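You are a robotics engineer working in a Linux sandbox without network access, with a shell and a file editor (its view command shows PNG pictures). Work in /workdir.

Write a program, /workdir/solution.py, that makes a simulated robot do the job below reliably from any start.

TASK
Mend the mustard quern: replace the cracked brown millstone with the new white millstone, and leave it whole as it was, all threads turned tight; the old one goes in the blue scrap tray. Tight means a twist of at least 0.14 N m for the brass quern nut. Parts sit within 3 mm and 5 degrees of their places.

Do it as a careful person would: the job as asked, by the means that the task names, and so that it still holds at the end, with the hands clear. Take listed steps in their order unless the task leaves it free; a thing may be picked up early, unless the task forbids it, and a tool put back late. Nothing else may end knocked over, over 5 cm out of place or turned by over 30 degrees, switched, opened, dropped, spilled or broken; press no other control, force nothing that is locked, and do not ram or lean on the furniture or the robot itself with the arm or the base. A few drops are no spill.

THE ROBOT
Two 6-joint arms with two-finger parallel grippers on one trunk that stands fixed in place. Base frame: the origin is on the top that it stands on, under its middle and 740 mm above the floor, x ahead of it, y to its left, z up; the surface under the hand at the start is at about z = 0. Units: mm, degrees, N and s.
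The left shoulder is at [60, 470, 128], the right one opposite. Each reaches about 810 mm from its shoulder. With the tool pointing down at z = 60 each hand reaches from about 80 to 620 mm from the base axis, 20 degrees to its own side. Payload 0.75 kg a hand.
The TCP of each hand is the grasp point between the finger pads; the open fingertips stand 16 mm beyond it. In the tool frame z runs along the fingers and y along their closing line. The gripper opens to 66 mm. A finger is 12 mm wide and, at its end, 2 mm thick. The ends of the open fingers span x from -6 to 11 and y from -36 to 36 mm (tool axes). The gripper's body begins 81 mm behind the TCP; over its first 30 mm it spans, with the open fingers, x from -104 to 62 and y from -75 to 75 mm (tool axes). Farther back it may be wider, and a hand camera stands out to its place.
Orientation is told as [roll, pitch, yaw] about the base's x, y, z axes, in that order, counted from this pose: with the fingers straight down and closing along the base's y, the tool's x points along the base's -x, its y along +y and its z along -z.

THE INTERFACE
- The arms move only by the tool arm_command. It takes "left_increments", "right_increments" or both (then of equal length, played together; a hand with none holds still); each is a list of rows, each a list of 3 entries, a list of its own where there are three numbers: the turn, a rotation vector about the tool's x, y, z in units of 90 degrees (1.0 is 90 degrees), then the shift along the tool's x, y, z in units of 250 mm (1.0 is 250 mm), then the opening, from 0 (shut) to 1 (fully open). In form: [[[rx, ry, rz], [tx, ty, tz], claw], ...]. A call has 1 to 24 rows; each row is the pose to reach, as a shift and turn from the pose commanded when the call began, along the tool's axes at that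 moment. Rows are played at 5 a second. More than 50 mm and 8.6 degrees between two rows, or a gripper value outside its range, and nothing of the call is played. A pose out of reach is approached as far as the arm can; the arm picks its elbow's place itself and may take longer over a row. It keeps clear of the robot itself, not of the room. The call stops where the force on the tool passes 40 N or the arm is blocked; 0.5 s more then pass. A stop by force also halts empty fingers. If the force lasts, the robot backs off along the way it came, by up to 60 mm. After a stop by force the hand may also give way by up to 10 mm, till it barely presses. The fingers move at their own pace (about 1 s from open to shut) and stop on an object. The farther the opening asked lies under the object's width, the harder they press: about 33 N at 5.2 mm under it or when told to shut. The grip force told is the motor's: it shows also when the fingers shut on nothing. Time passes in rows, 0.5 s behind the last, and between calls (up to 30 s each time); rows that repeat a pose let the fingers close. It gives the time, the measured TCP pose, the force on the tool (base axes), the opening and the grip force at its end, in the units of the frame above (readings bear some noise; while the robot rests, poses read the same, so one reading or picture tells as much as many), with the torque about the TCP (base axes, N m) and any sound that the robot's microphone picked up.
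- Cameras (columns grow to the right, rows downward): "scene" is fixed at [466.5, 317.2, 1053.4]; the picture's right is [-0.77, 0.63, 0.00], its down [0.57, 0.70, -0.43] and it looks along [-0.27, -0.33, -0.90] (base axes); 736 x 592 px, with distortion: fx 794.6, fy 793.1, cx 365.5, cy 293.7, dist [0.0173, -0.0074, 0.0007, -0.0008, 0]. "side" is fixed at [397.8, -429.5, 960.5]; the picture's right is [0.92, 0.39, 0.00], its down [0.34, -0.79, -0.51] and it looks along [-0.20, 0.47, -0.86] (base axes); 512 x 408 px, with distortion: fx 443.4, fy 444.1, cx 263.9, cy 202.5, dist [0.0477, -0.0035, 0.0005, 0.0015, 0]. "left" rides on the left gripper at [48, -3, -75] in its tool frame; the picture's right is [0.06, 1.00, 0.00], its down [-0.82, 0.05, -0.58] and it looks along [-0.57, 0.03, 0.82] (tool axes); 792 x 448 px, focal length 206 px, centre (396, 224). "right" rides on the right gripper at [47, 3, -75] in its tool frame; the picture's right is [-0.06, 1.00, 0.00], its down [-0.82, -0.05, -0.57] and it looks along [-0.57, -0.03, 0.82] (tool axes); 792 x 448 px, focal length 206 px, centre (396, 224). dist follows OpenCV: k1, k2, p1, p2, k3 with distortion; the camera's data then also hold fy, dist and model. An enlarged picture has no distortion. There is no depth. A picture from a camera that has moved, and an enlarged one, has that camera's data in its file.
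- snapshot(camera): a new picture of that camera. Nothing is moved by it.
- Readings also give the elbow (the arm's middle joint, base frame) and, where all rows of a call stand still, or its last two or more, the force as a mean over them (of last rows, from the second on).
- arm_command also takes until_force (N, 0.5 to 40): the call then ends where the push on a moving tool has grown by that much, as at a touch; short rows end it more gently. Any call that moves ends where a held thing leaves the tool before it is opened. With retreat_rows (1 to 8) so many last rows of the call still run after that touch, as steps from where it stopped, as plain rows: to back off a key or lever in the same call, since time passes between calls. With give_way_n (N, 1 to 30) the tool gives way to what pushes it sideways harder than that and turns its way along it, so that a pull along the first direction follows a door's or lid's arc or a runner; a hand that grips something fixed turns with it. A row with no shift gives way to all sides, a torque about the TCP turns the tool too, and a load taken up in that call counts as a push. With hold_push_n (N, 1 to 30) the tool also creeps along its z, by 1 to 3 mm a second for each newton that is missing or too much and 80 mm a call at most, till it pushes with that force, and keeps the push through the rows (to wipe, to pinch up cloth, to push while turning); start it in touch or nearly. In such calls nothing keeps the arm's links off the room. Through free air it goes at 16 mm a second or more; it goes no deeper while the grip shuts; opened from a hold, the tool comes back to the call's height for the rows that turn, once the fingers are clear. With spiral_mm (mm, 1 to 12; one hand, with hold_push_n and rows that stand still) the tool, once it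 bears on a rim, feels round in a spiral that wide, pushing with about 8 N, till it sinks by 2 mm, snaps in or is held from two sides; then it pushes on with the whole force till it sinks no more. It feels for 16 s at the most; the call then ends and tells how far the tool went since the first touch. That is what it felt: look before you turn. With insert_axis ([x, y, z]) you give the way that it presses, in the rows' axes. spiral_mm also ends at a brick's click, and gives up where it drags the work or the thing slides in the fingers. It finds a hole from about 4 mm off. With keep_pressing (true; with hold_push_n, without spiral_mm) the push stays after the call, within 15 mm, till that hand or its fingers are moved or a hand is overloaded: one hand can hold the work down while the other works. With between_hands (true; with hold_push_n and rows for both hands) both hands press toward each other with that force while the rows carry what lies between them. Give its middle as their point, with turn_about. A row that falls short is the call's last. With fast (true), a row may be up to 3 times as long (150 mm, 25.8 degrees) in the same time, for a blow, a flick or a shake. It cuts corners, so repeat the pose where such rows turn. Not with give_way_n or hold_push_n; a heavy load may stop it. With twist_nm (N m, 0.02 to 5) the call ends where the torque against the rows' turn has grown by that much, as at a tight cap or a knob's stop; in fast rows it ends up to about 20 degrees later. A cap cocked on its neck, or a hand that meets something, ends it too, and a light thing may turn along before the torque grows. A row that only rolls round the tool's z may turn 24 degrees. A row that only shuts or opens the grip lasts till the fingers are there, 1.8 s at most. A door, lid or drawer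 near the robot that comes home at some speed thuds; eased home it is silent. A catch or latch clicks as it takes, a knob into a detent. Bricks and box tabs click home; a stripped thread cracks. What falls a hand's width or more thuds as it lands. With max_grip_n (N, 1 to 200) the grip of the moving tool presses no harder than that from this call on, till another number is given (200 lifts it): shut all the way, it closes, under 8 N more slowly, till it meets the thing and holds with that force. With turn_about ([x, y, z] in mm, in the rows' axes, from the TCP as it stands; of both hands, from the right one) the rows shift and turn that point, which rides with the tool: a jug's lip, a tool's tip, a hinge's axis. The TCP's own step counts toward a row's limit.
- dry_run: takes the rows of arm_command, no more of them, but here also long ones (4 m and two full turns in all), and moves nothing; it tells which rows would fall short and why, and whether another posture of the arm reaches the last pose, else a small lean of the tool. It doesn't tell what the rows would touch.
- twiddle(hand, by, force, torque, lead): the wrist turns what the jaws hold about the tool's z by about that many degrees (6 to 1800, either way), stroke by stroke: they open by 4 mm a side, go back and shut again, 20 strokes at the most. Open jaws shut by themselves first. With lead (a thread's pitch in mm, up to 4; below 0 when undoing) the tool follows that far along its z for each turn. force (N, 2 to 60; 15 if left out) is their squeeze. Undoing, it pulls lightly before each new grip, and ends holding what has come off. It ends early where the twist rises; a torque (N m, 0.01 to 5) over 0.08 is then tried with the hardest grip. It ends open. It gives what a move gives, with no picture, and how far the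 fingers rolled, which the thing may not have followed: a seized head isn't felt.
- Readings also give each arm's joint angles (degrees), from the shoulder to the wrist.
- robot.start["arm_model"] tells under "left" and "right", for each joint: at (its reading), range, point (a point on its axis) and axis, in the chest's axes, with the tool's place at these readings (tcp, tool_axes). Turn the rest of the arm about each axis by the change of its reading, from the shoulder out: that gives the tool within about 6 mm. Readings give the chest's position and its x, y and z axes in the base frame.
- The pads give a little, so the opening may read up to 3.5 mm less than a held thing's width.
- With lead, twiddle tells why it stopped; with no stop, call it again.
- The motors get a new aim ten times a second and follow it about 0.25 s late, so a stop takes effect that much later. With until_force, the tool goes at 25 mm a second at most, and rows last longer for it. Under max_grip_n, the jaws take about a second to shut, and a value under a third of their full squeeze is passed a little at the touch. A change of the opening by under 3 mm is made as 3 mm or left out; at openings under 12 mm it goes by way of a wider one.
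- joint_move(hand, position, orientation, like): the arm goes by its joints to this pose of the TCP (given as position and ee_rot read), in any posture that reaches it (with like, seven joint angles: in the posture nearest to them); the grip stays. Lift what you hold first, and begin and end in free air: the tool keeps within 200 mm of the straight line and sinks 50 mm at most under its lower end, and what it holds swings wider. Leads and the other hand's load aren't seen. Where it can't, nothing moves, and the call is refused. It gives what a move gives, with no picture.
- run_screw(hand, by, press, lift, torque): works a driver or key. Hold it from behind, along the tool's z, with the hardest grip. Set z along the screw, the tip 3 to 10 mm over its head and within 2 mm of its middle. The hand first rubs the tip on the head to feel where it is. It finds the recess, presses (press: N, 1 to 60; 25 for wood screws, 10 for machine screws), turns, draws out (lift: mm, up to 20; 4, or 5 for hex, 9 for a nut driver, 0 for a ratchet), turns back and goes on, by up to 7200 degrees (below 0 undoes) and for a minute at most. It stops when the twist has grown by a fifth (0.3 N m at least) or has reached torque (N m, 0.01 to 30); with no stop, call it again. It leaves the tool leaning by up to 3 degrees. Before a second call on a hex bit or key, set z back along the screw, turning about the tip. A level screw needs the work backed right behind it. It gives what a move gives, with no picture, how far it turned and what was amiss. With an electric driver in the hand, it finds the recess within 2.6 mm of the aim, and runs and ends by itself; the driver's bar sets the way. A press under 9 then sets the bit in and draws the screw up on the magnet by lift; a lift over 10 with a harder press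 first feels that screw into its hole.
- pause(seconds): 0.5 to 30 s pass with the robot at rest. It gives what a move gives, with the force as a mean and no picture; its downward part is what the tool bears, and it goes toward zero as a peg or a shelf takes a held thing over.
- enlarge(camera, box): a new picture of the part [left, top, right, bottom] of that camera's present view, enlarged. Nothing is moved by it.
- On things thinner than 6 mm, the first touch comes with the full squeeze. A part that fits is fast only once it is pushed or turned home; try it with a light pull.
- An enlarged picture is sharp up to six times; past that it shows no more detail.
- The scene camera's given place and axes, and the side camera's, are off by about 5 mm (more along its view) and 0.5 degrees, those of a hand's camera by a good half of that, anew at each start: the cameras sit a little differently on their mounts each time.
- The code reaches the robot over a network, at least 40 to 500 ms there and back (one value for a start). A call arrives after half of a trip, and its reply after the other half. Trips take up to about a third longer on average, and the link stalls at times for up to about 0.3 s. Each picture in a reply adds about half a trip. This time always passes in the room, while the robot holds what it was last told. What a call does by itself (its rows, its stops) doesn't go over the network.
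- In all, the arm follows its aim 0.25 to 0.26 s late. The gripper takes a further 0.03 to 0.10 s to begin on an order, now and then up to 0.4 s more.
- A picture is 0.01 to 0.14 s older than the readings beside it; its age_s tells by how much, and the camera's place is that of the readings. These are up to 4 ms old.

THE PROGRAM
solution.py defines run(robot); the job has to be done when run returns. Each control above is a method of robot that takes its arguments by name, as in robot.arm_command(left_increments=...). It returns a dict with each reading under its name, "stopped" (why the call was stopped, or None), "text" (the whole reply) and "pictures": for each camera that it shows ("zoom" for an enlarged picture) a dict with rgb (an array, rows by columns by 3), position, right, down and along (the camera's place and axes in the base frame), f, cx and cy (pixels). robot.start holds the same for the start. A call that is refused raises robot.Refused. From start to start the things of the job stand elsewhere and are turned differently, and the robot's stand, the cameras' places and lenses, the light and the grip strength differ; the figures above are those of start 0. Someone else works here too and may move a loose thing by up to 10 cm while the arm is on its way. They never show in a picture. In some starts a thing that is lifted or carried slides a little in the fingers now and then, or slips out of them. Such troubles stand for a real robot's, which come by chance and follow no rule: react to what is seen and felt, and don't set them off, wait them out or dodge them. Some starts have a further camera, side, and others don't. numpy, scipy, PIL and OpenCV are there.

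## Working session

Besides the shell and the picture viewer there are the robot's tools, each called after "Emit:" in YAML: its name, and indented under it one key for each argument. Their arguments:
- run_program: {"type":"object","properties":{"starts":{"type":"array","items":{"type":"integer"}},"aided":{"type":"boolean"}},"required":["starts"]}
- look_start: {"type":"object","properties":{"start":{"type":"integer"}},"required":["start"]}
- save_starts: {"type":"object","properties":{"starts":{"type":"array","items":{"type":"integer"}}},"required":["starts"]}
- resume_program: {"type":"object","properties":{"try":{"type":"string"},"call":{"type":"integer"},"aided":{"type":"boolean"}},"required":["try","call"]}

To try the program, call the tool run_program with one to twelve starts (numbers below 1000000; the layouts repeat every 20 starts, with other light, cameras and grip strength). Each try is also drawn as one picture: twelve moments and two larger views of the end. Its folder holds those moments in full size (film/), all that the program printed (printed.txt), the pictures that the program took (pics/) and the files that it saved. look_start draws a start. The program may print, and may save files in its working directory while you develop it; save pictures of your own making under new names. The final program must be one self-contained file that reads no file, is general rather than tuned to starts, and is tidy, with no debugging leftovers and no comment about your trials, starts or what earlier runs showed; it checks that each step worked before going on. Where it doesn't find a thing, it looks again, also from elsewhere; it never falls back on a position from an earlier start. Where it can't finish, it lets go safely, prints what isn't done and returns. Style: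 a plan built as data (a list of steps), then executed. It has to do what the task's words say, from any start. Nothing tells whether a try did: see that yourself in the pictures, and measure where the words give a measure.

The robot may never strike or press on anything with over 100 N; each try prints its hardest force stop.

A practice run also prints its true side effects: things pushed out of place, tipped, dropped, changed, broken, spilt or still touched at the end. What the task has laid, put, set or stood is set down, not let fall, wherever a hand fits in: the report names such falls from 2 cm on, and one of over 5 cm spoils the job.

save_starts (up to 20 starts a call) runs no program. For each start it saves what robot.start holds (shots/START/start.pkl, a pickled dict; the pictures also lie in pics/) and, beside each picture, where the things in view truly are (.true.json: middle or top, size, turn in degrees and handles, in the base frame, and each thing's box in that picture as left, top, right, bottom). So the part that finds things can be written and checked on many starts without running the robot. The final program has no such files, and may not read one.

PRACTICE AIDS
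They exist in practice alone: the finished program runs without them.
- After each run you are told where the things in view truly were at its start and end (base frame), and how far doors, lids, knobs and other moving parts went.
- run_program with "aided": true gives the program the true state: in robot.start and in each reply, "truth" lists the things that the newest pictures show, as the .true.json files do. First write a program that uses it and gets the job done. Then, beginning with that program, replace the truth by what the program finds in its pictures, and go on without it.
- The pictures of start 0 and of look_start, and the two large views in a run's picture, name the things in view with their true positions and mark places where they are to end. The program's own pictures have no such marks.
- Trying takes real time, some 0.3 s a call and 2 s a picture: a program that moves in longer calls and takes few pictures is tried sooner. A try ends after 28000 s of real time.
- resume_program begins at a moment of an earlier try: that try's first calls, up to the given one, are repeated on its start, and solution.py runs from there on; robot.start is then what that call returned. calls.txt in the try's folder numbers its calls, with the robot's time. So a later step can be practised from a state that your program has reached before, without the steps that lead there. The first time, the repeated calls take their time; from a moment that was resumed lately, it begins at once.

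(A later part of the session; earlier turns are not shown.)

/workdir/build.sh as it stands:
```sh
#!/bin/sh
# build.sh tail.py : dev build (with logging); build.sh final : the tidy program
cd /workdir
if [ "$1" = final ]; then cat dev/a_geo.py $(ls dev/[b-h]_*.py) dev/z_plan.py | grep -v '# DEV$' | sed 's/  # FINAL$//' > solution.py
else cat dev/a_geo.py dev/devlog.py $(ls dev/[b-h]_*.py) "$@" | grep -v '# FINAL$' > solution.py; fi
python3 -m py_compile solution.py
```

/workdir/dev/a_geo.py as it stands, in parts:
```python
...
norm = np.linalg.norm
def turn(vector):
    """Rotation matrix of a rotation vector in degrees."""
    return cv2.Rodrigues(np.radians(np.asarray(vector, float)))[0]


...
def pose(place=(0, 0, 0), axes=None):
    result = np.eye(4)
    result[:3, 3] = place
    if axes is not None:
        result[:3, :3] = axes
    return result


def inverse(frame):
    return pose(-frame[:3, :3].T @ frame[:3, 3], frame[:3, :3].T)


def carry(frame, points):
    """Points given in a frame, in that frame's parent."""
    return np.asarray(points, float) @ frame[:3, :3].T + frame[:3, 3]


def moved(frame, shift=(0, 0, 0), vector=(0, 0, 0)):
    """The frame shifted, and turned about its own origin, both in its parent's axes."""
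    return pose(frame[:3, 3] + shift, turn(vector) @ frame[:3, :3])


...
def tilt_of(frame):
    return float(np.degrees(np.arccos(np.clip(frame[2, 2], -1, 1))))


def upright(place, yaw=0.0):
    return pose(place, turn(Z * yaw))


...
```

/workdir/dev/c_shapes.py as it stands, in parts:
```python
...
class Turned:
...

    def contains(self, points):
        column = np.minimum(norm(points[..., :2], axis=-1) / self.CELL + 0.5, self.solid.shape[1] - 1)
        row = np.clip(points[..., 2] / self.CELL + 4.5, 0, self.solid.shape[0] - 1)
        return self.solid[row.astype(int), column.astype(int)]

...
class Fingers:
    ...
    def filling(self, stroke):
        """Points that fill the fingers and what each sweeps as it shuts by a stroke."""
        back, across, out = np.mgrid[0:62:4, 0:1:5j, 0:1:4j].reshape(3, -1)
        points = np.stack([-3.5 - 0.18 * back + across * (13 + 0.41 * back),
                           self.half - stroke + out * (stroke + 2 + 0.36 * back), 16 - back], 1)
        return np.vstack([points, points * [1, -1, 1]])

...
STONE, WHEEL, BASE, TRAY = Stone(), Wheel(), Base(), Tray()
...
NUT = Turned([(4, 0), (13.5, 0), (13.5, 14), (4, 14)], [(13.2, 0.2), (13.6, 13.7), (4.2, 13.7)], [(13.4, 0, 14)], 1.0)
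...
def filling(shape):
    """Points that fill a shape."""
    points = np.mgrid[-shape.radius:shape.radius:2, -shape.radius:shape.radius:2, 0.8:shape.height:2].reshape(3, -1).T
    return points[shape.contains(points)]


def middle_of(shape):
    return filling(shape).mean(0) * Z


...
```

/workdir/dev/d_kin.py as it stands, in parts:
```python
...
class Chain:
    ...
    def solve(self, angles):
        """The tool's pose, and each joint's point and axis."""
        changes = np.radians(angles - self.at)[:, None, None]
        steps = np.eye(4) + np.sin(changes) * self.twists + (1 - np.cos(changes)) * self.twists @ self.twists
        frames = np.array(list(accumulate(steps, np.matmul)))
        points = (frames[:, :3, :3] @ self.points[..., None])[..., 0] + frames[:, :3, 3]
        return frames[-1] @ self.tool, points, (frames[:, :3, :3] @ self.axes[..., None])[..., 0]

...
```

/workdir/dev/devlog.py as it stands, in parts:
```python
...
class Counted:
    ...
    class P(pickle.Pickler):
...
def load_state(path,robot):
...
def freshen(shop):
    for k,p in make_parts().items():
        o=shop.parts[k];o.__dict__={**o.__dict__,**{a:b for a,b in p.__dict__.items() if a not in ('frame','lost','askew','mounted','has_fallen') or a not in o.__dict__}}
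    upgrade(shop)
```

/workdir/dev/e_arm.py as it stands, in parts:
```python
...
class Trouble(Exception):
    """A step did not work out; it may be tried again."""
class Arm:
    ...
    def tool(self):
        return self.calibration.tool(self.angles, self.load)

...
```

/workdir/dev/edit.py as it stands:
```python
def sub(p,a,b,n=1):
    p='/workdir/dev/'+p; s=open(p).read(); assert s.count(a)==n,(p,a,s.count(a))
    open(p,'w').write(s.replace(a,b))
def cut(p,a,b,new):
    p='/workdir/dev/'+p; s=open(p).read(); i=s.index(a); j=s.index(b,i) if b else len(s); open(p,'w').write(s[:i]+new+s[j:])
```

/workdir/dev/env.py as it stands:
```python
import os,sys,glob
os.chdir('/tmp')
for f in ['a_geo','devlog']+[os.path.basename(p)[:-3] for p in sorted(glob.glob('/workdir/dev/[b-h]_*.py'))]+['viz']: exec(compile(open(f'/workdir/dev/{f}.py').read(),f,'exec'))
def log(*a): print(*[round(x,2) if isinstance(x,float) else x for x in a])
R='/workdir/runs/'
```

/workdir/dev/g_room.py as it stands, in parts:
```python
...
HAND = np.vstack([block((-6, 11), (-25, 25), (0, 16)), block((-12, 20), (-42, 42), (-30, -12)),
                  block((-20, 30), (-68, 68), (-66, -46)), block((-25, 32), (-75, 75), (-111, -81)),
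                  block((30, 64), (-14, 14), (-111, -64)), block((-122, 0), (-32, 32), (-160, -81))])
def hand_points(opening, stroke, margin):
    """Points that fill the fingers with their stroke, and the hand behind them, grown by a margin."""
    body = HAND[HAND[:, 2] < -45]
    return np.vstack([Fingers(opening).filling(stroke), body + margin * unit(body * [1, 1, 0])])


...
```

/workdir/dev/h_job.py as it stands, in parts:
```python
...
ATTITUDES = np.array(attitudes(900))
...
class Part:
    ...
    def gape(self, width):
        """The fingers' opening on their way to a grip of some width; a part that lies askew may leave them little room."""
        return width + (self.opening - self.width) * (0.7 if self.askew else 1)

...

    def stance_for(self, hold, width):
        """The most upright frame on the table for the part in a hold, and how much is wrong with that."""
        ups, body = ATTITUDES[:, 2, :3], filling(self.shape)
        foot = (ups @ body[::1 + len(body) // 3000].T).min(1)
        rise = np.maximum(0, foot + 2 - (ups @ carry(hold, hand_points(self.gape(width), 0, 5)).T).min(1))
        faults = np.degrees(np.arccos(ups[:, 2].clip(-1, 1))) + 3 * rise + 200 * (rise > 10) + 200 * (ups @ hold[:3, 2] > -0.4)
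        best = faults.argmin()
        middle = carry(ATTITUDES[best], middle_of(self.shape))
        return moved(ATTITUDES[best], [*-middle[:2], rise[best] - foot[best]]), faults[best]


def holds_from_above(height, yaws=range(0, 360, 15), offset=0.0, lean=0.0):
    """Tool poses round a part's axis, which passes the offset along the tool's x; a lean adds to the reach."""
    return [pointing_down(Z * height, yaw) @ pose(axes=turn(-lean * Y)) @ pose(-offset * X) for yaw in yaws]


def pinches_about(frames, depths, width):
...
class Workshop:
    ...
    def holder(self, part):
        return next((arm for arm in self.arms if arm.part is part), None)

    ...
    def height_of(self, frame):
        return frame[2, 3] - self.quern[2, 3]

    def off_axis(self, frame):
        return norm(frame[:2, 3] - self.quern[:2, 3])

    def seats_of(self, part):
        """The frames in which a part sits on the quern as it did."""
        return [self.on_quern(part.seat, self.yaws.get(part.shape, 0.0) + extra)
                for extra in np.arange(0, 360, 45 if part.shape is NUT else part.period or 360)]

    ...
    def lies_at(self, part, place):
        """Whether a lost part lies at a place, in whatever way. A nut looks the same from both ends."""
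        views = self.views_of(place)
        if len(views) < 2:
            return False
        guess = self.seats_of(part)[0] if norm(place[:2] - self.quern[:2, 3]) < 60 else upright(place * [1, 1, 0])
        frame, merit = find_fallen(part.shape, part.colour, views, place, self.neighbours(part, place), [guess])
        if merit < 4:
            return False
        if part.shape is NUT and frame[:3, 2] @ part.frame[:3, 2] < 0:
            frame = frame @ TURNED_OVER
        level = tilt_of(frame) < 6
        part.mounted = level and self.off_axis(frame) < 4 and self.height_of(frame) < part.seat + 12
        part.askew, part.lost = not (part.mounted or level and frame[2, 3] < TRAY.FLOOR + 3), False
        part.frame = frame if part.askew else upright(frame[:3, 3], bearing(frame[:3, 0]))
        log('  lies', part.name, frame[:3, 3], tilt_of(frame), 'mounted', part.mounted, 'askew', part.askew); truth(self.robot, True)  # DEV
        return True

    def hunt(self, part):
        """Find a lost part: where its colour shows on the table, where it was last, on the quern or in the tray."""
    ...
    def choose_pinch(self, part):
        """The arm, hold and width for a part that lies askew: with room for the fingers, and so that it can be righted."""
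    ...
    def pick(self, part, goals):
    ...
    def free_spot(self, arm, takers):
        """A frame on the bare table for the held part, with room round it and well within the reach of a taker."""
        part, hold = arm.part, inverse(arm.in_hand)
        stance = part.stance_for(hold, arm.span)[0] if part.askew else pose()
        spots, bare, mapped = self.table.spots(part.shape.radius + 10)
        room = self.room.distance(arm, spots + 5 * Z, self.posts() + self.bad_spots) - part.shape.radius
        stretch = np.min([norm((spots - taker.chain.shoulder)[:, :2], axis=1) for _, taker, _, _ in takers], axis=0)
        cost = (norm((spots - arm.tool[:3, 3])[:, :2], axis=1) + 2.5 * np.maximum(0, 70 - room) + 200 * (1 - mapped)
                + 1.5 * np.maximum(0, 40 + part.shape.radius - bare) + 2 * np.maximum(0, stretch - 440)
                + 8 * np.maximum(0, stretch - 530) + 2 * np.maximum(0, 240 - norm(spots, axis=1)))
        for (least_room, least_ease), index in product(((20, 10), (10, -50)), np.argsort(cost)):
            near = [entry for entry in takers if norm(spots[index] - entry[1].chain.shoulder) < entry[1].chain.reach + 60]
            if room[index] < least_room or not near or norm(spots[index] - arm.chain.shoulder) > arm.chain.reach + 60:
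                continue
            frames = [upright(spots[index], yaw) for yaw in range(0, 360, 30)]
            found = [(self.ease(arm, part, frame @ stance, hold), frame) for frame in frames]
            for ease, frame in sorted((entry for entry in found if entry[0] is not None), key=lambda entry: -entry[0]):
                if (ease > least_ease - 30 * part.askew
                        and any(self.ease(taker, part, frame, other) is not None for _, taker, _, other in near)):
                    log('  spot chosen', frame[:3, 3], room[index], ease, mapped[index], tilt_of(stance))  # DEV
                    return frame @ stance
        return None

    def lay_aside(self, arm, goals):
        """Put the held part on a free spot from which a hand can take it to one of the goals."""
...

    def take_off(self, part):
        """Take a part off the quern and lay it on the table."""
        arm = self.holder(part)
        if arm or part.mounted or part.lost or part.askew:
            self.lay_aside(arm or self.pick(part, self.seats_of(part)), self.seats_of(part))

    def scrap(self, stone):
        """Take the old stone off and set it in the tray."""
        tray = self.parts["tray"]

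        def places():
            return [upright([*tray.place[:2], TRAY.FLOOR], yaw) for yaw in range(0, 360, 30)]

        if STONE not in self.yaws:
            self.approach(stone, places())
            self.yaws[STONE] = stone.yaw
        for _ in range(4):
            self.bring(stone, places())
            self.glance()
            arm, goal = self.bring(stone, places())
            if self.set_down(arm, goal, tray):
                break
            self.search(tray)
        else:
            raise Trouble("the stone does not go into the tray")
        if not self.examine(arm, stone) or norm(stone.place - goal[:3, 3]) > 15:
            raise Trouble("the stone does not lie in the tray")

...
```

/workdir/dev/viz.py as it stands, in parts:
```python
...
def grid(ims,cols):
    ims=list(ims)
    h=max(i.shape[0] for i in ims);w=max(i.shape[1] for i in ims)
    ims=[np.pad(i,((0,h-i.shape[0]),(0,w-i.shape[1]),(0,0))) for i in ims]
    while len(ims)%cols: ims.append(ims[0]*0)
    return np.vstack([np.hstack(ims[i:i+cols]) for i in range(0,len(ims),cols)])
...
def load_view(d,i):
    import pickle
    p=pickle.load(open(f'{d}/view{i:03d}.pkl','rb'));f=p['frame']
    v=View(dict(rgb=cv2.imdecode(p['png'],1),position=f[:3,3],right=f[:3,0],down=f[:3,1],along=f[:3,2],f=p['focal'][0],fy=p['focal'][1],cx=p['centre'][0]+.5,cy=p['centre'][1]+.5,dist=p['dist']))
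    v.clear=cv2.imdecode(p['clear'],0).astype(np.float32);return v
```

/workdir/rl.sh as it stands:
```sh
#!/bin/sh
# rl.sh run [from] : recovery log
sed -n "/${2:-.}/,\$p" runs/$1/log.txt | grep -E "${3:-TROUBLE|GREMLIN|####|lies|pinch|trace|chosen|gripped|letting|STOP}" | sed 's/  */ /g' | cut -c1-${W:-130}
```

```bash
cd /workdir; W=150 ./rl.sh 047_start121 . 'TROUBLE|####|lies|pinch|trace|chosen|gripped|letting|STOP|TRUTH|spot scrap|surface|misfit' | sed 's/TRUTH.*COV/TRUTH COV/' | head -70
```

```text
##### take the hand wheel off
 trace [ 86. -120. 15.]
 spot scrap tray [ 298.01 -271.91 0. ] 0.0 0.96
 lies hand wheel [ 79.46 -118.29 46.81] 162.73 mounted False askew True
 TRUTH COV 266,-80,73 y-90 t0 | WHL 101,-115,18 y-1 t163 | NUT 123,-215,7 y27 t0 | OLD 268,-80,69 y-90 t0 |
 pinch 107 61 -40.81 right w 27.5 lean 23 rel 150 stance 84 room 9.38
gripped 289.4 tool [ 85.98 -120.76 30.74] w 27.9 32.5 F [-0.9 1.2 1.4] [-0.18, -0.04, 0.03] 
 TRUTH COV 266,-80,73 y-90 t0 | WHL 102,-115,18 y-1 t163 | NUT 123,-215,7 y27 t0 | OLD 268,-80,69 y-90 t0 |
 spot scrap tray [ 297.99 -272. 0. ] 0.0 0.96
 spot chosen [ -20. -240. 0.] 60.87 -2.83 1.0 84.06
 surface 1.0
letting go 307.6 tool [ -26.74 -238.16 53.85] w 27.5 33.4 F [-0.3 0.2 7.4] [-0.05, -0.18, -0.09] 
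 TRUTH COV 266,-80,73 y-90 t0 | WHL -2,-233,54 y95 t84 | NUT 123,-215,7 y27 t0 | OLD 268,-80,69 y-90 t0 |
 trace None
 spot scrap tray [ 318.17 -287.01 0. ] 0.0 0.82
 spot scrap tray [ 318.07 -287.15 0. ] 0.0 0.82
 spot scrap tray [ 317.83 -287.01 0. ] 0.0 0.82
 lies hand wheel [ 242.67 -280.37 64.42] 176.97 mounted False askew True
 TRUTH COV 266,-80,73 y-90 t0 | WHL 258,-276,34 y-41 t177 | NUT 120,-213,7 y25 t0 | OLD 268,-80,69 y-90 t0 |
 TRUTH COV 266,-80,73 y-90 t0 | WHL 258,-276,34 y-41 t177 | NUT 120,-213,7 y25 t0 | OLD 268,-80,69 y-90 t0 |
##### take the cover off
gripped 483.1 tool [255.62 -82.72 107.35] w 27.5 0.0 F [-0.5 -2. 0.6] [0.07, 0.1, -0.03] 
 TRUTH COV 266,-80,73 y-90 t0 | WHL 258,-276,34 y-41 t177 | NUT 120,-213,7 y25 t0 | OLD 268,-80,69 y-90 t0 |
 spot scrap tray [ 323.2 -305.34 0. ] 0.0 0.69
 spot chosen [ -20. -240. 0.] 63.47 43.8 1.0 0.0
 surface 1.0
letting go 500.5 tool [ -20.59 -236.58 73.88] w 27.2 0.1 F [ 1.9 -3.7 12.2] [-0.36, 0.54, 0.13] 
 TRUTH COV -7,-235,38 y-60 t0 | WHL 258,-276,34 y-41 t177 | NUT 120,-213,7 y25 t0 | OLD 268,-80,69 y-90 t0 |
 TRUTH COV -7,-235,38 y-60 t0 | WHL 258,-276,34 y-41 t177 | NUT 120,-213,7 y25 t0 | OLD 268,-80,69 y-90 t0 |
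##### put the cracked millstone in the scrap tray
gripped 522.1 tool [256.73 -83.33 91.13] w 26.9 32.9 F [-0.9 -1.7 -0.1] [0.26, 0.06, 0.0] 
 TRUTH COV -7,-235,38 y-60 t0 | WHL 258,-276,34 y-41 t177 | NUT 120,-213,7 y25 t0 | OLD 268,-80,69 y-90 t0 |
 spot scrap tray [ 321.51 -303.52 0. ] 0.0 0.78
!!! TROUBLE no hand can take the cracked millstone to its place 
 TRUTH COV -7,-235,38 y-60 t0 | WHL 258,-276,34 y-41 t177 | NUT 120,-213,7 y25 t0 | OLD 268,-80,170 y-90 t0 |
 spot scrap tray [ 321.51 -303.52 0. ] 0.0 0.78
!!! TROUBLE no hand can take the cracked millstone to its place 
 TRUTH COV -7,-235,38 y-60 t0 | WHL 258,-276,34 y-41 t177 | NUT 120,-213,7 y25 t0 | OLD 268,-80,170 y-90 t0 |
 spot scrap tray [ 321.51 -303.52 0. ] 0.0 0.78
!!! TROUBLE no hand can take the cracked millstone to its place 
 TRUTH COV -7,-235,38 y-60 t0 | WHL 258,-276,34 y-41 t177 | NUT 120,-213,7 y25 t0 | OLD 268,-80,170 y-90 t0 |
 spot scrap tray [ 321.51 -303.52 0. ] 0.0 0.78
!!! TROUBLE no hand can take the cracked millstone to its place 
 TRUTH COV -7,-235,38 y-60 t0 | WHL 258,-276,34 y-41 t177 | NUT 120,-213,7 y25 t0 | OLD 268,-80,170 y-90 t0 |
 spot scrap tray [ 321.51 -303.52 0. ] 0.0 0.78
!!! TROUBLE no hand can take the cracked millstone to its place 
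 TRUTH COV -7,-235,38 y-60 t0 | WHL 258,-276,34 y-41 t177 | NUT 120,-213,7 y25 t0 | OLD 268,-80,170 y-90 t0 |
 spot scrap tray [ 321.51 -303.52 0. ] 0.0 0.78
!!! TROUBLE no hand can take the cracked millstone to its place 
 TRUTH COV -7,-235,38 y-60 t0 | WHL 258,-276,34 y-41 t177 | NUT 120,-213,7 y25 t0 | OLD 268,-80,170 y-90 t0 |
 spot scrap tray [ 321.51 -303.52 0. ] 0.0 0.78
!!! TROUBLE no hand can take the cracked millstone to its place 
 TRUTH COV -7,-235,38 y-60 t0 | WHL 258,-276,34 y-41 t177 | NUT 120,-213,7 y25 t0 | OLD 268,-80,170 y-90 t0 |
 spot scrap tray [ 321.51 -303.52 0. ] 0.0 0.78
!!! TROUBLE no hand can take the cracked millstone to its place 
 TRUTH COV -7,-235,38 y-60 t0 | WHL 258,-276,34 y-41 t177 | NUT 120,-213,7 y25 t0 | OLD 268,-80,170 y-90 t0 |
 spot scrap tray [ 321.51 -303.52 0. ] 0.0 0.78
!!! TROUBLE no hand can take the cracked millstone to its place 
 TRUTH COV -7,-235,38 y-60 t0 | WHL 258,-276,34 y-41 t177 | NUT 120,-213,7 y25 t0 | OLD 268,-80,170 y-90 t0 |
 spot scrap tray [ 321.51 -303.52 0. ] 0.0 0.78
!!! TROUBLE no hand can take the cracked millstone to its place 
 TRUTH COV -7,-235,38 y-60 t0 | WHL 258,-276,34 y-41 t177 | NUT 120,-213,7 y25 t0 | OLD 268,-80,171 y-90 t0 |
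 spot scrap tray [ 321.51 -303.52 0. ] 0.0 0.78
 spot chosen [ 500. -420. 0.] 67.29 44.93 0.9998 0.0
 surface 1.0
letting go 553.2 tool [ 503.86 -419.64 43.33] w 26.9 33.4 F [ 2.7 0.5 -2.4] [-0.06, -0.03, 0.02] 
 TRUTH COV -7,-235,38 y-60 t0 | WHL 258,-276,34 y-41 t177 | NUT 120,-213,7 y25 t0 | OLD 517,-414,22 y-150 t1 |
```

View /workdir/runs/047_start121/film.png

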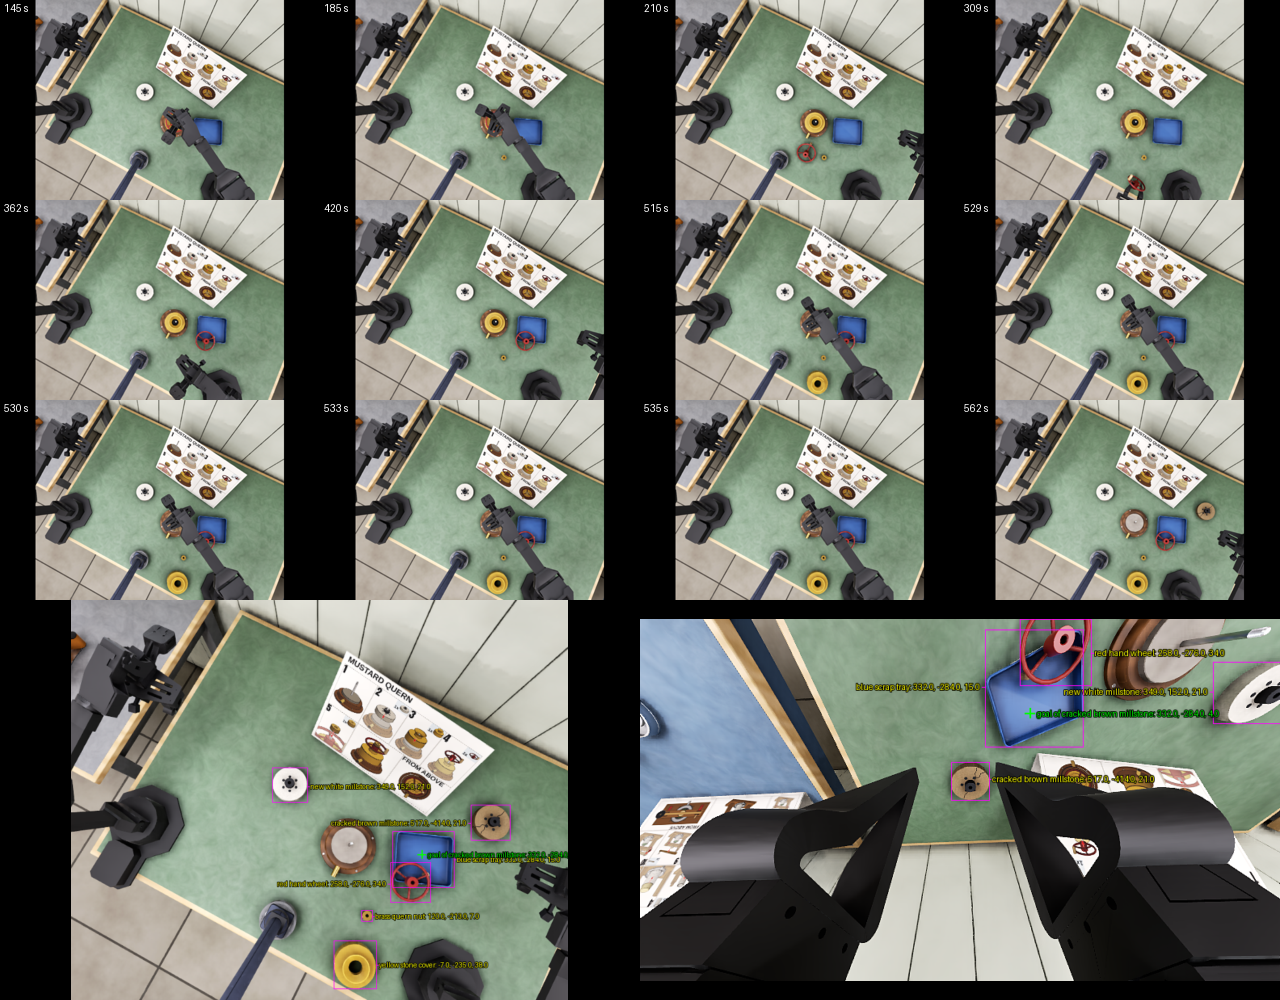

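```bash
cd /workdir; python3 - <<'E'
exec(open('/workdir/dev/edit.py').read())
cut('h_job.py','    def stance_for(self, hold, width):','def holds_from_above','''    def stance_for(self, hold, width):
        """The most upright frame on the table for the part in a hold, and how much is wrong with that.

        A large part would roll away from a steep one; it rather stays the wrong way up, as low as it can lie.
        """
        ups, body, middle = ATTITUDES[:, 2, :3], filling(self.shape), middle_of(self.shape)
        foot = (ups @ body[::1 + len(body) // 3000].T).min(1)
        rise = np.maximum(0, foot + 2 - (ups @ carry(hold, hand_points(self.gape(width), 0, 5)).T).min(1))
        tilts = np.degrees(np.arccos(ups[:, 2].clip(-1, 1)))
        faults = np.where((tilts < 62) | (self.shape is NUT), tilts, 100 + 2 * (ups @ middle - foot))
        faults += 3 * rise + 200 * (rise > 10) + 200 * (ups @ hold[:3, 2] > -0.4)
        best = faults.argmin()
        return moved(ATTITUDES[best], [*-carry(ATTITUDES[best], middle)[:2], rise[best] - foot[best]]), faults[best]


''')
cut('h_job.py','    def take_off(self, part):','    def scrap(','''    def take_off(self, part):
        """Take a part off the quern and stand it on the table."""
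        for _ in range(5):
            if part.lost:
                self.hunt(part)
            if not (self.holder(part) or part.mounted or part.askew):
                return
            self.lay_aside(self.holder(part) or self.pick(part, self.seats_of(part)), self.seats_of(part))
        raise Trouble(f"the {part.name} does not stand upright")

''')
sub('h_job.py','''        level = tilt_of(frame) < 6
        part.mounted = level and self.off_axis(frame) < 4 and self.height_of(frame) < part.seat + 12
        part.askew, part.lost = not (part.mounted or level and frame[2, 3] < TRAY.FLOOR + 3), False
''','''        level, in_tray = tilt_of(frame) < 6, TRAY.outside((inverse(self.parts["tray"].frame) @ frame)[:3, 3]) < 0
        part.mounted = level and self.off_axis(frame) < 4 and self.height_of(frame) < part.seat + 12
        part.askew, part.lost = not (part.mounted or level and frame[2, 3] < 4 and not in_tray), False
''')
sub('c_shapes.py','''    def contains(self, points):
        out = np.maximum(np.abs(points[..., 0]) - self.OBLONG, np.abs(points[..., 1]))
        return (out < self.HALF - 0.5) & (points[..., 2] < np.where(out > self.HALF - self.WALL, self.height - 1, 0))
''','''    def outside(self, points):
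        return np.maximum(np.abs(points[..., 0]) - self.OBLONG, np.abs(points[..., 1])) - self.HALF

    def contains(self, points):
        out = self.outside(points)
        return (out < -0.5) & (points[..., 2] < np.where(out > -self.WALL, self.height - 1, self.FLOOR))
''')
E
./build.sh dev/z_plan.py
cat > /tmp/t5.py <<'E'
exec(open('/workdir/dev/env.py').read())
truth=lambda *a,**k:0
d=R+sys.argv[1]; rng=np.random.default_rng(1)
def rest(shape,tilt,yaw,spin,xy):
    f=upright((0,0,0),yaw)@pose(axes=turn(tilt*Y))@upright((0,0,0),spin)
    return moved(f,[*xy,-carry(f,filling(shape))[:,2].min()+.7])
for name,tilt,spin in (('wheel',163,0),('wheel',163,180)):
  f=rest(WHEEL,tilt,0,spin,(0,0)); print('COM',carry(f,middle_of(WHEEL)))
for name,tilt,spin in (('wheel',163,180),):
  for xy in ((380,-220),(-20,-240)):
   for yaw in range(0,360,45):
    shop,_=load_state(d+'/state_seen.pkl',None); freshen(shop)
    part=shop.parts[name]; shop.parts['nut'].frame=None; shop.parts['new stone'].frame=None
    part.frame=rest(part.shape,tilt,yaw,spin,xy); part.askew,part.lost,part.mounted=True,False,False
    print('==',name,xy,yaw,end='')
    t=time.time()
    try: arm,hold,w=shop.choose_pinch(part)
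    except Trouble as e: print('   ',e); continue
E
python3 /tmp/t5.py 037_start100 2>&1 | cut -c1-200
```

```text
COM [ 7.32  0.   52.85]
COM [ 7.32  0.   23.67]
== wheel (380, -220) 0  pinch 117 92 -39.93 right w 27.5 lean 43 rel 120 stance 55 room 2.86
== wheel (380, -220) 45  pinch 118 88 -46.42 right w 27.5 lean 46 rel 120 stance 56 room 6.27
== wheel (380, -220) 90  pinch 118 94 -38.56 right w 27.5 lean 43 rel 120 stance 55 room 2.86
== wheel (380, -220) 135  pinch 117 93 -72.91 right w 27.5 lean 16 rel 165 stance 163 room 11.08
== wheel (380, -220) 180  pinch 118 106 -51.79 right w 27.5 lean 43 rel 120 stance 55 room 2.86
== wheel (380, -220) 225  pinch 118 95 -47.04 right w 27.5 lean 46 rel 120 stance 56 room 6.27
== wheel (380, -220) 270  pinch 118 99 -38.9 right w 27.5 lean 43 rel 120 stance 55 room 2.86
== wheel (380, -220) 315  pinch 118 97 -38.22 right w 27.5 lean 43 rel 120 stance 55 room 2.86
== wheel (-20, -240) 0  pinch 119 41 -42.82 right w 27.5 lean 43 rel 120 stance 55 room 2.86
== wheel (-20, -240) 45  pinch 119 55 -60.18 right w 27.5 lean 46 rel 120 stance 56 room 6.27
== wheel (-20, -240) 90  pinch 119 49 -83.32 right w 27.5 lean 17 rel 180 stance 163 room 17.54
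== wheel (-20, -240) 135  pinch 119 48 -84.68 right w 27.5 lean 16 rel 165 stance 163 room 11.08
== wheel (-20, -240) 180  pinch 119 55 -56.21 right w 27.5 lean 46 rel 120 stance 56 room 6.27
== wheel (-20, -240) 225  pinch 119 53 -43.14 right w 27.5 lean 43 rel 120 stance 55 room 2.86
== wheel (-20, -240) 270  pinch 119 36 -49.02 right w 27.5 lean 46 rel 120 stance 56 room 6.27
== wheel (-20, -240) 315  pinch 119 34 -53.64 right w 27.5 lean 46 rel 120 stance 56 room 6.27
```

```bash
cd /workdir; python3 - <<'E'
exec(open('/workdir/dev/edit.py').read())
sub('h_job.py','''        cost = (norm((spots - arm.tool[:3, 3])[:, :2], axis=1) + 2.5 * np.maximum(0, 70 - room) + 200 * (1 - mapped)
                + 1.5 * np.maximum(0, 40 + part.shape.radius - bare) + 2 * np.maximum(0, stretch - 440)
''','''        wanted = 110 if part.askew else 70
        cost = (norm((spots - arm.tool[:3, 3])[:, :2], axis=1) + 2.5 * np.maximum(0, wanted - room) + 200 * (1 - mapped)
                + 1.5 * np.maximum(0, wanted - 30 + part.shape.radius - bare) + 2 * np.maximum(0, stretch - 440)
''')
E
./build.sh dev/z_plan.py
```

```text
(no output)
```

Emit:
resume_program:
  try: "038_start121"
  call: 108
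  aided: true

```text
start 121: the program ran to its end; ended at 947 s after 303 calls; force stops 0; side effects: none; picture: runs/049_start121/film.png
truly, at the start (base frame, mm): new white millstone middle [349.0, 152.0, 21.0], turned -33.0 degrees; yellow stone cover middle [268.0, -80.0, 73.0], turned -90.0 degrees; red hand wheel middle [268.0, -81.0, 122.0], turned -90.0 degrees; brass quern nut middle [268.0, -80.0, 133.0], turned -90.0 degrees; cracked brown millstone middle [268.0, -80.0, 69.0], turned -90.0 degrees; quern scrap top [312.0, -268.0, 4.0], turned -67.0 degrees; blue scrap tray middle [312.0, -268.0, 15.0], turned -67.0 degrees; quern leaflet middle [579.0, -53.0, 133.0], turned -99.0 degrees
truly, at the end (base frame, mm): new white millstone middle [268.0, -79.0, 69.0], turned -31.0 degrees; yellow stone cover middle [269.0, -79.0, 73.0], turned -90.0 degrees; red hand wheel middle [269.0, -81.0, 122.0], turned -90.0 degrees; brass quern nut middle [268.0, -80.0, 133.0], turned -158.0 degrees; cracked brown millstone middle [313.0, -267.0, 25.0], turned -119.0 degrees; quern scrap top [312.0, -268.0, 4.0], turned -67.0 degrees; blue scrap tray middle [312.0, -268.0, 15.0], turned -67.0 degrees
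The quern is mended.
```

```bash
cd /workdir; W=150 ./rl.sh 049_start121 . 'TROUBLE|####|lies|pinch|trace|chosen|gripped|letting|STOP|TRUTH' | sed 's/TRUTH.*WHL/TRUTH WHL/; s/| NUT.*//' | sed '/cover off/q'
cat > dev/gremlin.txt <<'E'
{"stop":false,"cases":[["brass nut","nut aside",[10,45],[170,171]],["hand wheel","wheel off",[10,60],[145,146]],["white millstone","white",[10,70],[140,141]],["brass nut","nut aside",[45,110],[150,151]],["hand wheel","wheel back",[15,70],[140,141]],["brass nut","start",[8,50],[145,146]]]}
E
./build.sh dev/z_plan.py dev/x11.py
```

```text
##### take the hand wheel off
 trace [ 86. -120. 15.]
 lies hand wheel [ 79.45 -118.25 46.72] 162.7 mounted False askew True
 TRUTH WHL 101,-115,18 y-1 t163 
 pinch 108 60 -78.02 right w 27.5 lean 23 rel 150 stance 163 room 9.3
gripped 289.1 tool [ 86.19 -121.51 30.27] w 27.5 32.5 F [-1. -0.1 1.1] [-0.18, -0.06, 0.02] 
 TRUTH WHL 102,-116,18 y3 t163 
 spot chosen [ -20. -240. 0.] 60.87 29.06 1.0 162.84
letting go 307.3 tool [ -18.89 -240.05 30.09] w 27.5 33.4 F [ 1. -4.6 6.5] [-0.05, 0.03, 0.0] 
 TRUTH WHL -8,-233,18 y105 t163 
 trace [ -22. -240. 15.]
 lies hand wheel [ -16.9 -246.88 46.7 ] 162.73 mounted False askew True
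 TRUTH WHL -8,-233,18 y105 t163 
 pinch 119 45 -44.11 right w 27.5 lean 44 rel 120 stance 56 room 9.63
 trace [ 94. -248. 15.]
 lies hand wheel [ 87.99 -235.97 8.17] 36.82 mounted False askew True
 TRUTH WHL 114,-245,34 y-71 t36 
 pinch 29 6 -1.04 right w 27.5 lean 24 rel 15 stance 0 room 5.21
gripped 445.0 tool [ 105.11 -256.57 35.83] w 29.2 32.9 F [ 0.7 1.4 -0.3] [-0.02, -0.02, 0.02] 
 TRUTH WHL 115,-245,34 y-72 t36 
 spot chosen [ 0. -260. 0.] 46.36 23.96 1.0 0.0
letting go 459.6 tool [ 5.61 -263. 40.05] w 29.2 33.1 F [ 1. -7.8 16.3] [0.15, 0.16, 0.04] 
 TRUTH WHL 15,-256,32 y-29 t0 
 trace [ -2. -256. 15.]
 lies hand wheel [ 1.67 -259.75 -0.06] 0.51 mounted False askew False
 TRUTH WHL 15,-256,32 y-29 t0 
 TRUTH WHL 15,-256,32 y-29 t0 
##### take the cover off
```

```bash
cd /workdir; sed -n '/pinch 119 45/,/lies hand/p' runs/049_start121/log.txt | cut -c1-170 | head -14; python3 mv.py 2>&1 | tail -3; cat mv.py | head -20; grep -n "" runs/049_start121/calls.txt | sed -n '150,160p'; ls runs/049_start121/film
```

```text
  pinch 119 45 -44.11 right w 27.5 lean 44 rel 120 stance 56 room 9.63
  route 0 2 (0, 0, 0) 18.0
  look right news [ 0.9  -0.87 -1.61 -0.57 -0.31 -0.36] 39.0 [147.     0.94   0.36   0.73] rest [ 0.41 -0.57 -0.46] [-0.18 -0.09 -0.29]
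  view 22
  route 9 0 (-60, 0, 0) -3.73
  view 23
  trace [  94. -248.   15.]
  view 24
  spot brass nut [ 112.11 -215.04    0.  ] 0.0 0.51
  spot white millstone [338.65 145.49   0.  ] 0.0 1.0
  spot scrap tray [ 298.01 -271.91    0.  ] 0.0 0.96
  view 25
  route 0 3 (0, 0, 0) 18.0
  look right news [-0.39 -0.24  0.55  0.07 -0.05  0.04] 4.44 [352.     0.94   0.43   0.76] rest [-0.28 -0.06  0.55] [ 0.05 -0.04  0.03]
    for f in sorted(glob.glob(f'/workdir/runs/{sys.argv[1]}/log.txt')):
                                               ~~~~~~~~^^^
IndexError: list index out of range
import sys,re,glob,numpy as np
# mv.py RUNGLOB : things that moved while not being the step's part
own={'unscrew':'NUT','lay the':'NUT','take the hand w':'WHL','take the cover':'COV','put the cracked':'OLD','put the white':'NEW','put the cover':'COV','put the hand':'WHL','start the':'NUT','turn the':'NUT'}
for f in sorted(glob.glob(f'/workdir/runs/{sys.argv[1]}/log.txt')):
    last={};step='';held=False
    for l in open(f):
        if l.startswith('#####'): step=l[6:].strip();held=step.startswith(('unscrew','lay','turn'))
        if 'TRUTH' in l:
            me=next((v for k,v in own.items() if step.startswith(k)),'')
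            for n,x,y,z,a,t in re.findall(r'(\w+) (-?\d+),(-?\d+),(-?\d+) y(-?\d+) t(\d+)',l):
                p=np.array([x,y,z,a,t],int)
                if n in last and np.abs(p-last[n])[:3].max()>6 and not(held and n==me): print(f[14:28],step[:26],n,last[n],p)
                last[n]=p
        if l.startswith('  in hand'): held=True
150:150 319.6 s snapshot
151:151 320.1 s enlarge
152:152 325.7 s arm_command
153:153 327.5 s arm_command
154:154 327.6 s snapshot
155:155 333.8 s arm_command
156:156 335.8 s arm_command
157:157 335.9 s snapshot
158:158 341.9 s arm_command
159:159 343.9 s arm_command
160:160 344.1 s snapshot
00_200s.png
01_224s.png
02_280s.png
03_320s.png
04_391s.png
05_445s.png
06_472s.png
07_524s.png
08_596s.png
09_710s.png
10_834s.png
11_947s.png
```

```bash
cd /workdir; cat > /tmp/v.py <<'E'
exec(open('/workdir/dev/env.py').read())
d=R+sys.argv[1]
ims=[cv2.resize(load_view(d,int(n)).rgb.astype(np.uint8),None,fx=.75,fy=.75,interpolation=cv2.INTER_AREA) for n in sys.argv[2:]]
cv2.imwrite('/tmp/o.png',grid(ims,2)[...,::-1])
E
python3 /tmp/v.py 049_start121 21 22 23 24; sed -n '164,176p' runs/049_start121/calls.txt
```

```text
164 372.0 s snapshot
165 378.9 s arm_command
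166 380.9 s arm_command
167 381.0 s snapshot
168 387.1 s arm_command
169 391.1 s arm_command
170 391.2 s snapshot
171 391.5 s snapshot
172 392.1 s enlarge
173 397.6 s arm_command
174 398.4 s arm_command
175 398.6 s snapshot
176 404.8 s arm_command
```

View /tmp/o.png

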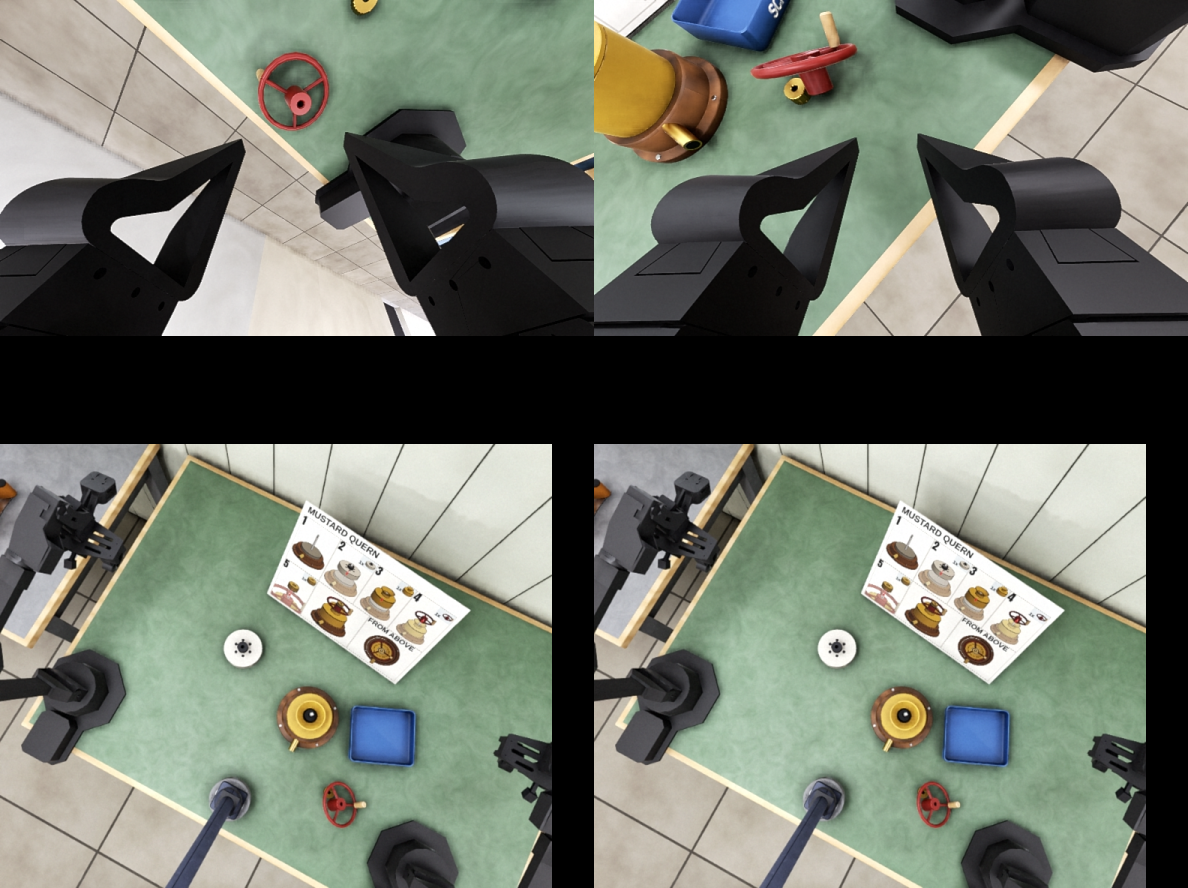

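```bash
cd /workdir; cat > /tmp/t8.py <<'E'
exec(open('/workdir/dev/env.py').read())
import json
shop,_=load_state(R+'049_start121/state_5.pkl',None); arm=shop.arms[1]
J=[json.loads(l) for l in open(R+'049_start121/joints.txt')]
for d in J:
    if 355<d['t']<392: print(d['t'],np.array(d['first']).round(0),np.array(d['goal']).round(0),(np.array(d['got'])-d['goal']).round(1),np.array(d['F']),arm.calibration.tool(np.array(d['got']),0)[:3,3].round(0))
d=[d for d in J if 378<d['t']<382][0]
a,b=np.array(d['first']),np.array(d['goal'])
for s in np.linspace(0,1,11):
    q=a+s*(b-a); T=arm.calibration.tool(q,0); P=carry(T,HAND); r=norm(P[:,:2]-[-17,-247],axis=1)
    j=arm.chain.solve(q)[1]
    print('%.1f'%s,T[:3,3].round(0),'lowest',P[:,2].min().round(0),'lowest over wheel',P[r<70,2].min(initial=999).round(0),'wrist',j[4].round(0))
E
python3 /tmp/t8.py; cat dev/d_kin.py | sed -n 1,70p
```

```text
380.9 [ 104.  -23.  119.    1.   85. -131.] [120.  18. 106. -14. 100. -14.] [-0.2  0.3  0.3  0.4 -0.2 -0.3] [-0.9 -0.6 -0.1] [ -52. -218.   76.]
391.1 [120.  17. 107. -14. 100. -15.] [  7. -10.  83.   1. 109.   0.] [-0.5 -0.6  0.   0.2 -0.  -0.6] [-0.1  0.3  1. ] [ 328. -441.  324.]
0.0 [ -20. -241.  191.] lowest 175.0 lowest over wheel 175.0 wrist [   4. -241.  394.]
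0.1 [ -23. -237.  181.] lowest 163.0 lowest over wheel 163.0 wrist [  -8. -223.  383.]
0.2 [ -26. -233.  170.] lowest 151.0 lowest over wheel 151.0 wrist [ -20. -207.  371.]
0.3 [ -29. -230.  159.] lowest 138.0 lowest over wheel 138.0 wrist [ -33. -192.  357.]
0.4 [ -32. -226.  148.] lowest 126.0 lowest over wheel 126.0 wrist [ -47. -178.  342.]
0.5 [ -35. -224.  137.] lowest 114.0 lowest over wheel 114.0 wrist [ -62. -166.  326.]
0.6 [ -39. -221.  126.] lowest 103.0 lowest over wheel 103.0 wrist [ -76. -154.  308.]
0.7 [ -42. -220.  114.] lowest 92.0 lowest over wheel 92.0 wrist [ -92. -145.  289.]
0.8 [ -45. -218.  103.] lowest 83.0 lowest over wheel 83.0 wrist [-107. -137.  269.]
0.9 [ -49. -217.   91.] lowest 74.0 lowest over wheel 74.0 wrist [-122. -130.  248.]
1.0 [ -52. -216.   79.] lowest 49.0 lowest over wheel 60.0 wrist [-137. -126.  225.]


# ---------------------------------------------------------------- kinematics and calibration

JOINTS = [0, 1, 3, 4, 5, 6]


class Chain:
    """The nominal kinematics of one arm, from the robot's own arm model; mirrored joints are counted like the others."""

    def __init__(self, start, side):
        model = start["arm_model"][side]
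        chest = np.array(start["chest position"], float)
        self.sense = np.where([True, False, False, True, False, True], np.sign(model["axis"][0][2]), 1.0)
        self.at = np.array(model["at"], float)[JOINTS] * self.sense
        self.limits = np.array(model["range"], float)[JOINTS]
        self.points = np.array(model["point"], float)[JOINTS] + chest
        self.axes = unit(np.array(model["axis"], float)[JOINTS]) * self.sense[:, None]
        self.tool = pose(model["tcp"] + chest, Rotation.from_matrix(np.array(model["tool_axes"]).T).as_matrix())
        self.twists = np.zeros((6, 4, 4))
        self.twists[:, :3, :3] = np.cross(np.eye(3), self.axes[:, None])
        self.twists[:, :3, 3] = np.cross(self.points, self.axes)
        self.shoulder = self.points[1]
        self.reach = norm(np.diff(self.points[[1, 2, 4]], axis=0), axis=1).sum()
        self.hand = norm(self.tool[:3, 3] - self.points[4])

    def solve(self, angles):
        """The tool's pose, and each joint's point and axis."""
        changes = np.radians(angles - self.at)[:, None, None]
        steps = np.eye(4) + np.sin(changes) * self.twists + (1 - np.cos(changes)) * self.twists @ self.twists
        frames = np.array(list(accumulate(steps, np.matmul)))
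        points = (frames[:, :3, :3] @ self.points[..., None])[..., 0] + frames[:, :3, 3]
        return frames[-1] @ self.tool, points, (frames[:, :3, :3] @ self.axes[..., None])[..., 0]

    def jacobian(self, angles):
        tool, points, axes = self.solve(angles)
        return tool, np.vstack([np.radians(np.cross(axes, tool[:3, 3] - points)).T, axes.T])

    def levers(self, angles):
        """How far the tool hangs out from each joint's axis, in units of 300 mm."""
        return np.degrees(self.jacobian(angles)[1][2]) / -300

    def burden(self, angles, load):
        """The share of the shoulder motor's strength that it takes to lift the arm with a load."""
        tool, points, _ = self.solve(angles)
        levers = norm((np.array([points[2], points[4], tool[:3, 3]]) - self.shoulder)[:, :2], axis=1)
        return levers @ [1.85, 1.8, 0.4 + 0.42 * load] / 1850

    def invert(self, goal, angles, model=None):
        """Joint angles near the given ones that reach the goal, or None; model may correct the tool's pose."""
        angles = np.array(angles, float)
        for _ in range(25):
            tool, jacobian = self.jacobian(angles)
            error = np.concatenate(gap(model(angles) if model else tool, goal))
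            if norm(error) < 0.02:
                return angles
            step = np.linalg.solve(jacobian.T @ jacobian + 1e-4 * np.eye(6), jacobian.T @ error)
            angles += step * min(1.0, 25 / np.abs(step).max())
        return None

    def allows(self, angles):
        return (angles is not None and bool(np.all(np.abs(angles - self.limits.mean(1)) < np.ptp(self.limits, axis=1) / 2 - 4))
                and angles[2] > 22 and angles[4] > 12)


class Calibration:
    """Where a hand truly is on the table map for given joint readings: a Kalman filter over the
    joints' zero errors, their sag, the hand camera's seat and the map's offset and scale."""

    SPREAD = np.array([1.5, 1, 1, 3, 3, 3, 0.4, 0.4, 0.6, 0.3, 0.3, 0.3, 7, 7, 1, 0.5, 0.4, 0.4, 0.5, 0.5, 0.8])
```

```bash
cd /workdir; python3 mv.py '04[469]_start121'; python3 mv.py '038_start121'; python3 - <<'E'
exec(open('/workdir/dev/env.py').read())
import json
shop,_=load_state(R+'049_start121/state_5.pkl',None); arm=shop.arms[1]
J=[json.loads(l) for l in open(R+'049_start121/joints.txt')]
d=[d for d in J if 378<d['t']<382][0]
T=arm.calibration.tool(np.array(d['got']),0); P=carry(T,HAND); print(T.round(2)); print(P[np.argsort(P[:,2])[:6]].round(0))
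for d in J:
    if 320<d['t']<346: print(d['t'],np.array(d['goal']).round(0),np.array(d['F']),arm.calibration.tool(np.array(d['got']),0)[:3,3].round(0))
E
sed -n '160,167p' runs/049_start121/calls.txt
```

```text
044_start121/l put the white millstone on NEW [349 152  21 -33   0] [419  87  21 -40   0]
046_start121/l put the white millstone on NEW [349 152  21 -33   0] [420  88  21 -41   0]
[[   0.45   -0.71    0.54  -51.62]
 [  -0.56   -0.69   -0.45 -217.77]
 [   0.69   -0.1    -0.71   76.43]
 [   0.      0.      0.      1.  ]]
[[-173. -135.   46.]
 [-158. -120.   48.]
 [-142. -105.   50.]
 [-127.  -90.   53.]
 [ -64. -239.   58.]
 [ -52. -227.   60.]]
327.5 [104. -23. 119.   1.  85. 109.] [-0.7  1.3  0.5] [ -25. -241.  190.]
335.8 [104. -23. 119.   1.  85.  28.] [0.6 1.9 0. ] [ -23. -239.  191.]
343.9 [104. -23. 119.   1.  85. -52.] [-0.4  1.9  0.5] [ -23. -241.  190.]
160 344.1 s snapshot
161 350.0 s arm_command
162 352.0 s arm_command
163 352.1 s snapshot
164 372.0 s snapshot
165 378.9 s arm_command
166 380.9 s arm_command
167 381.0 s snapshot
```

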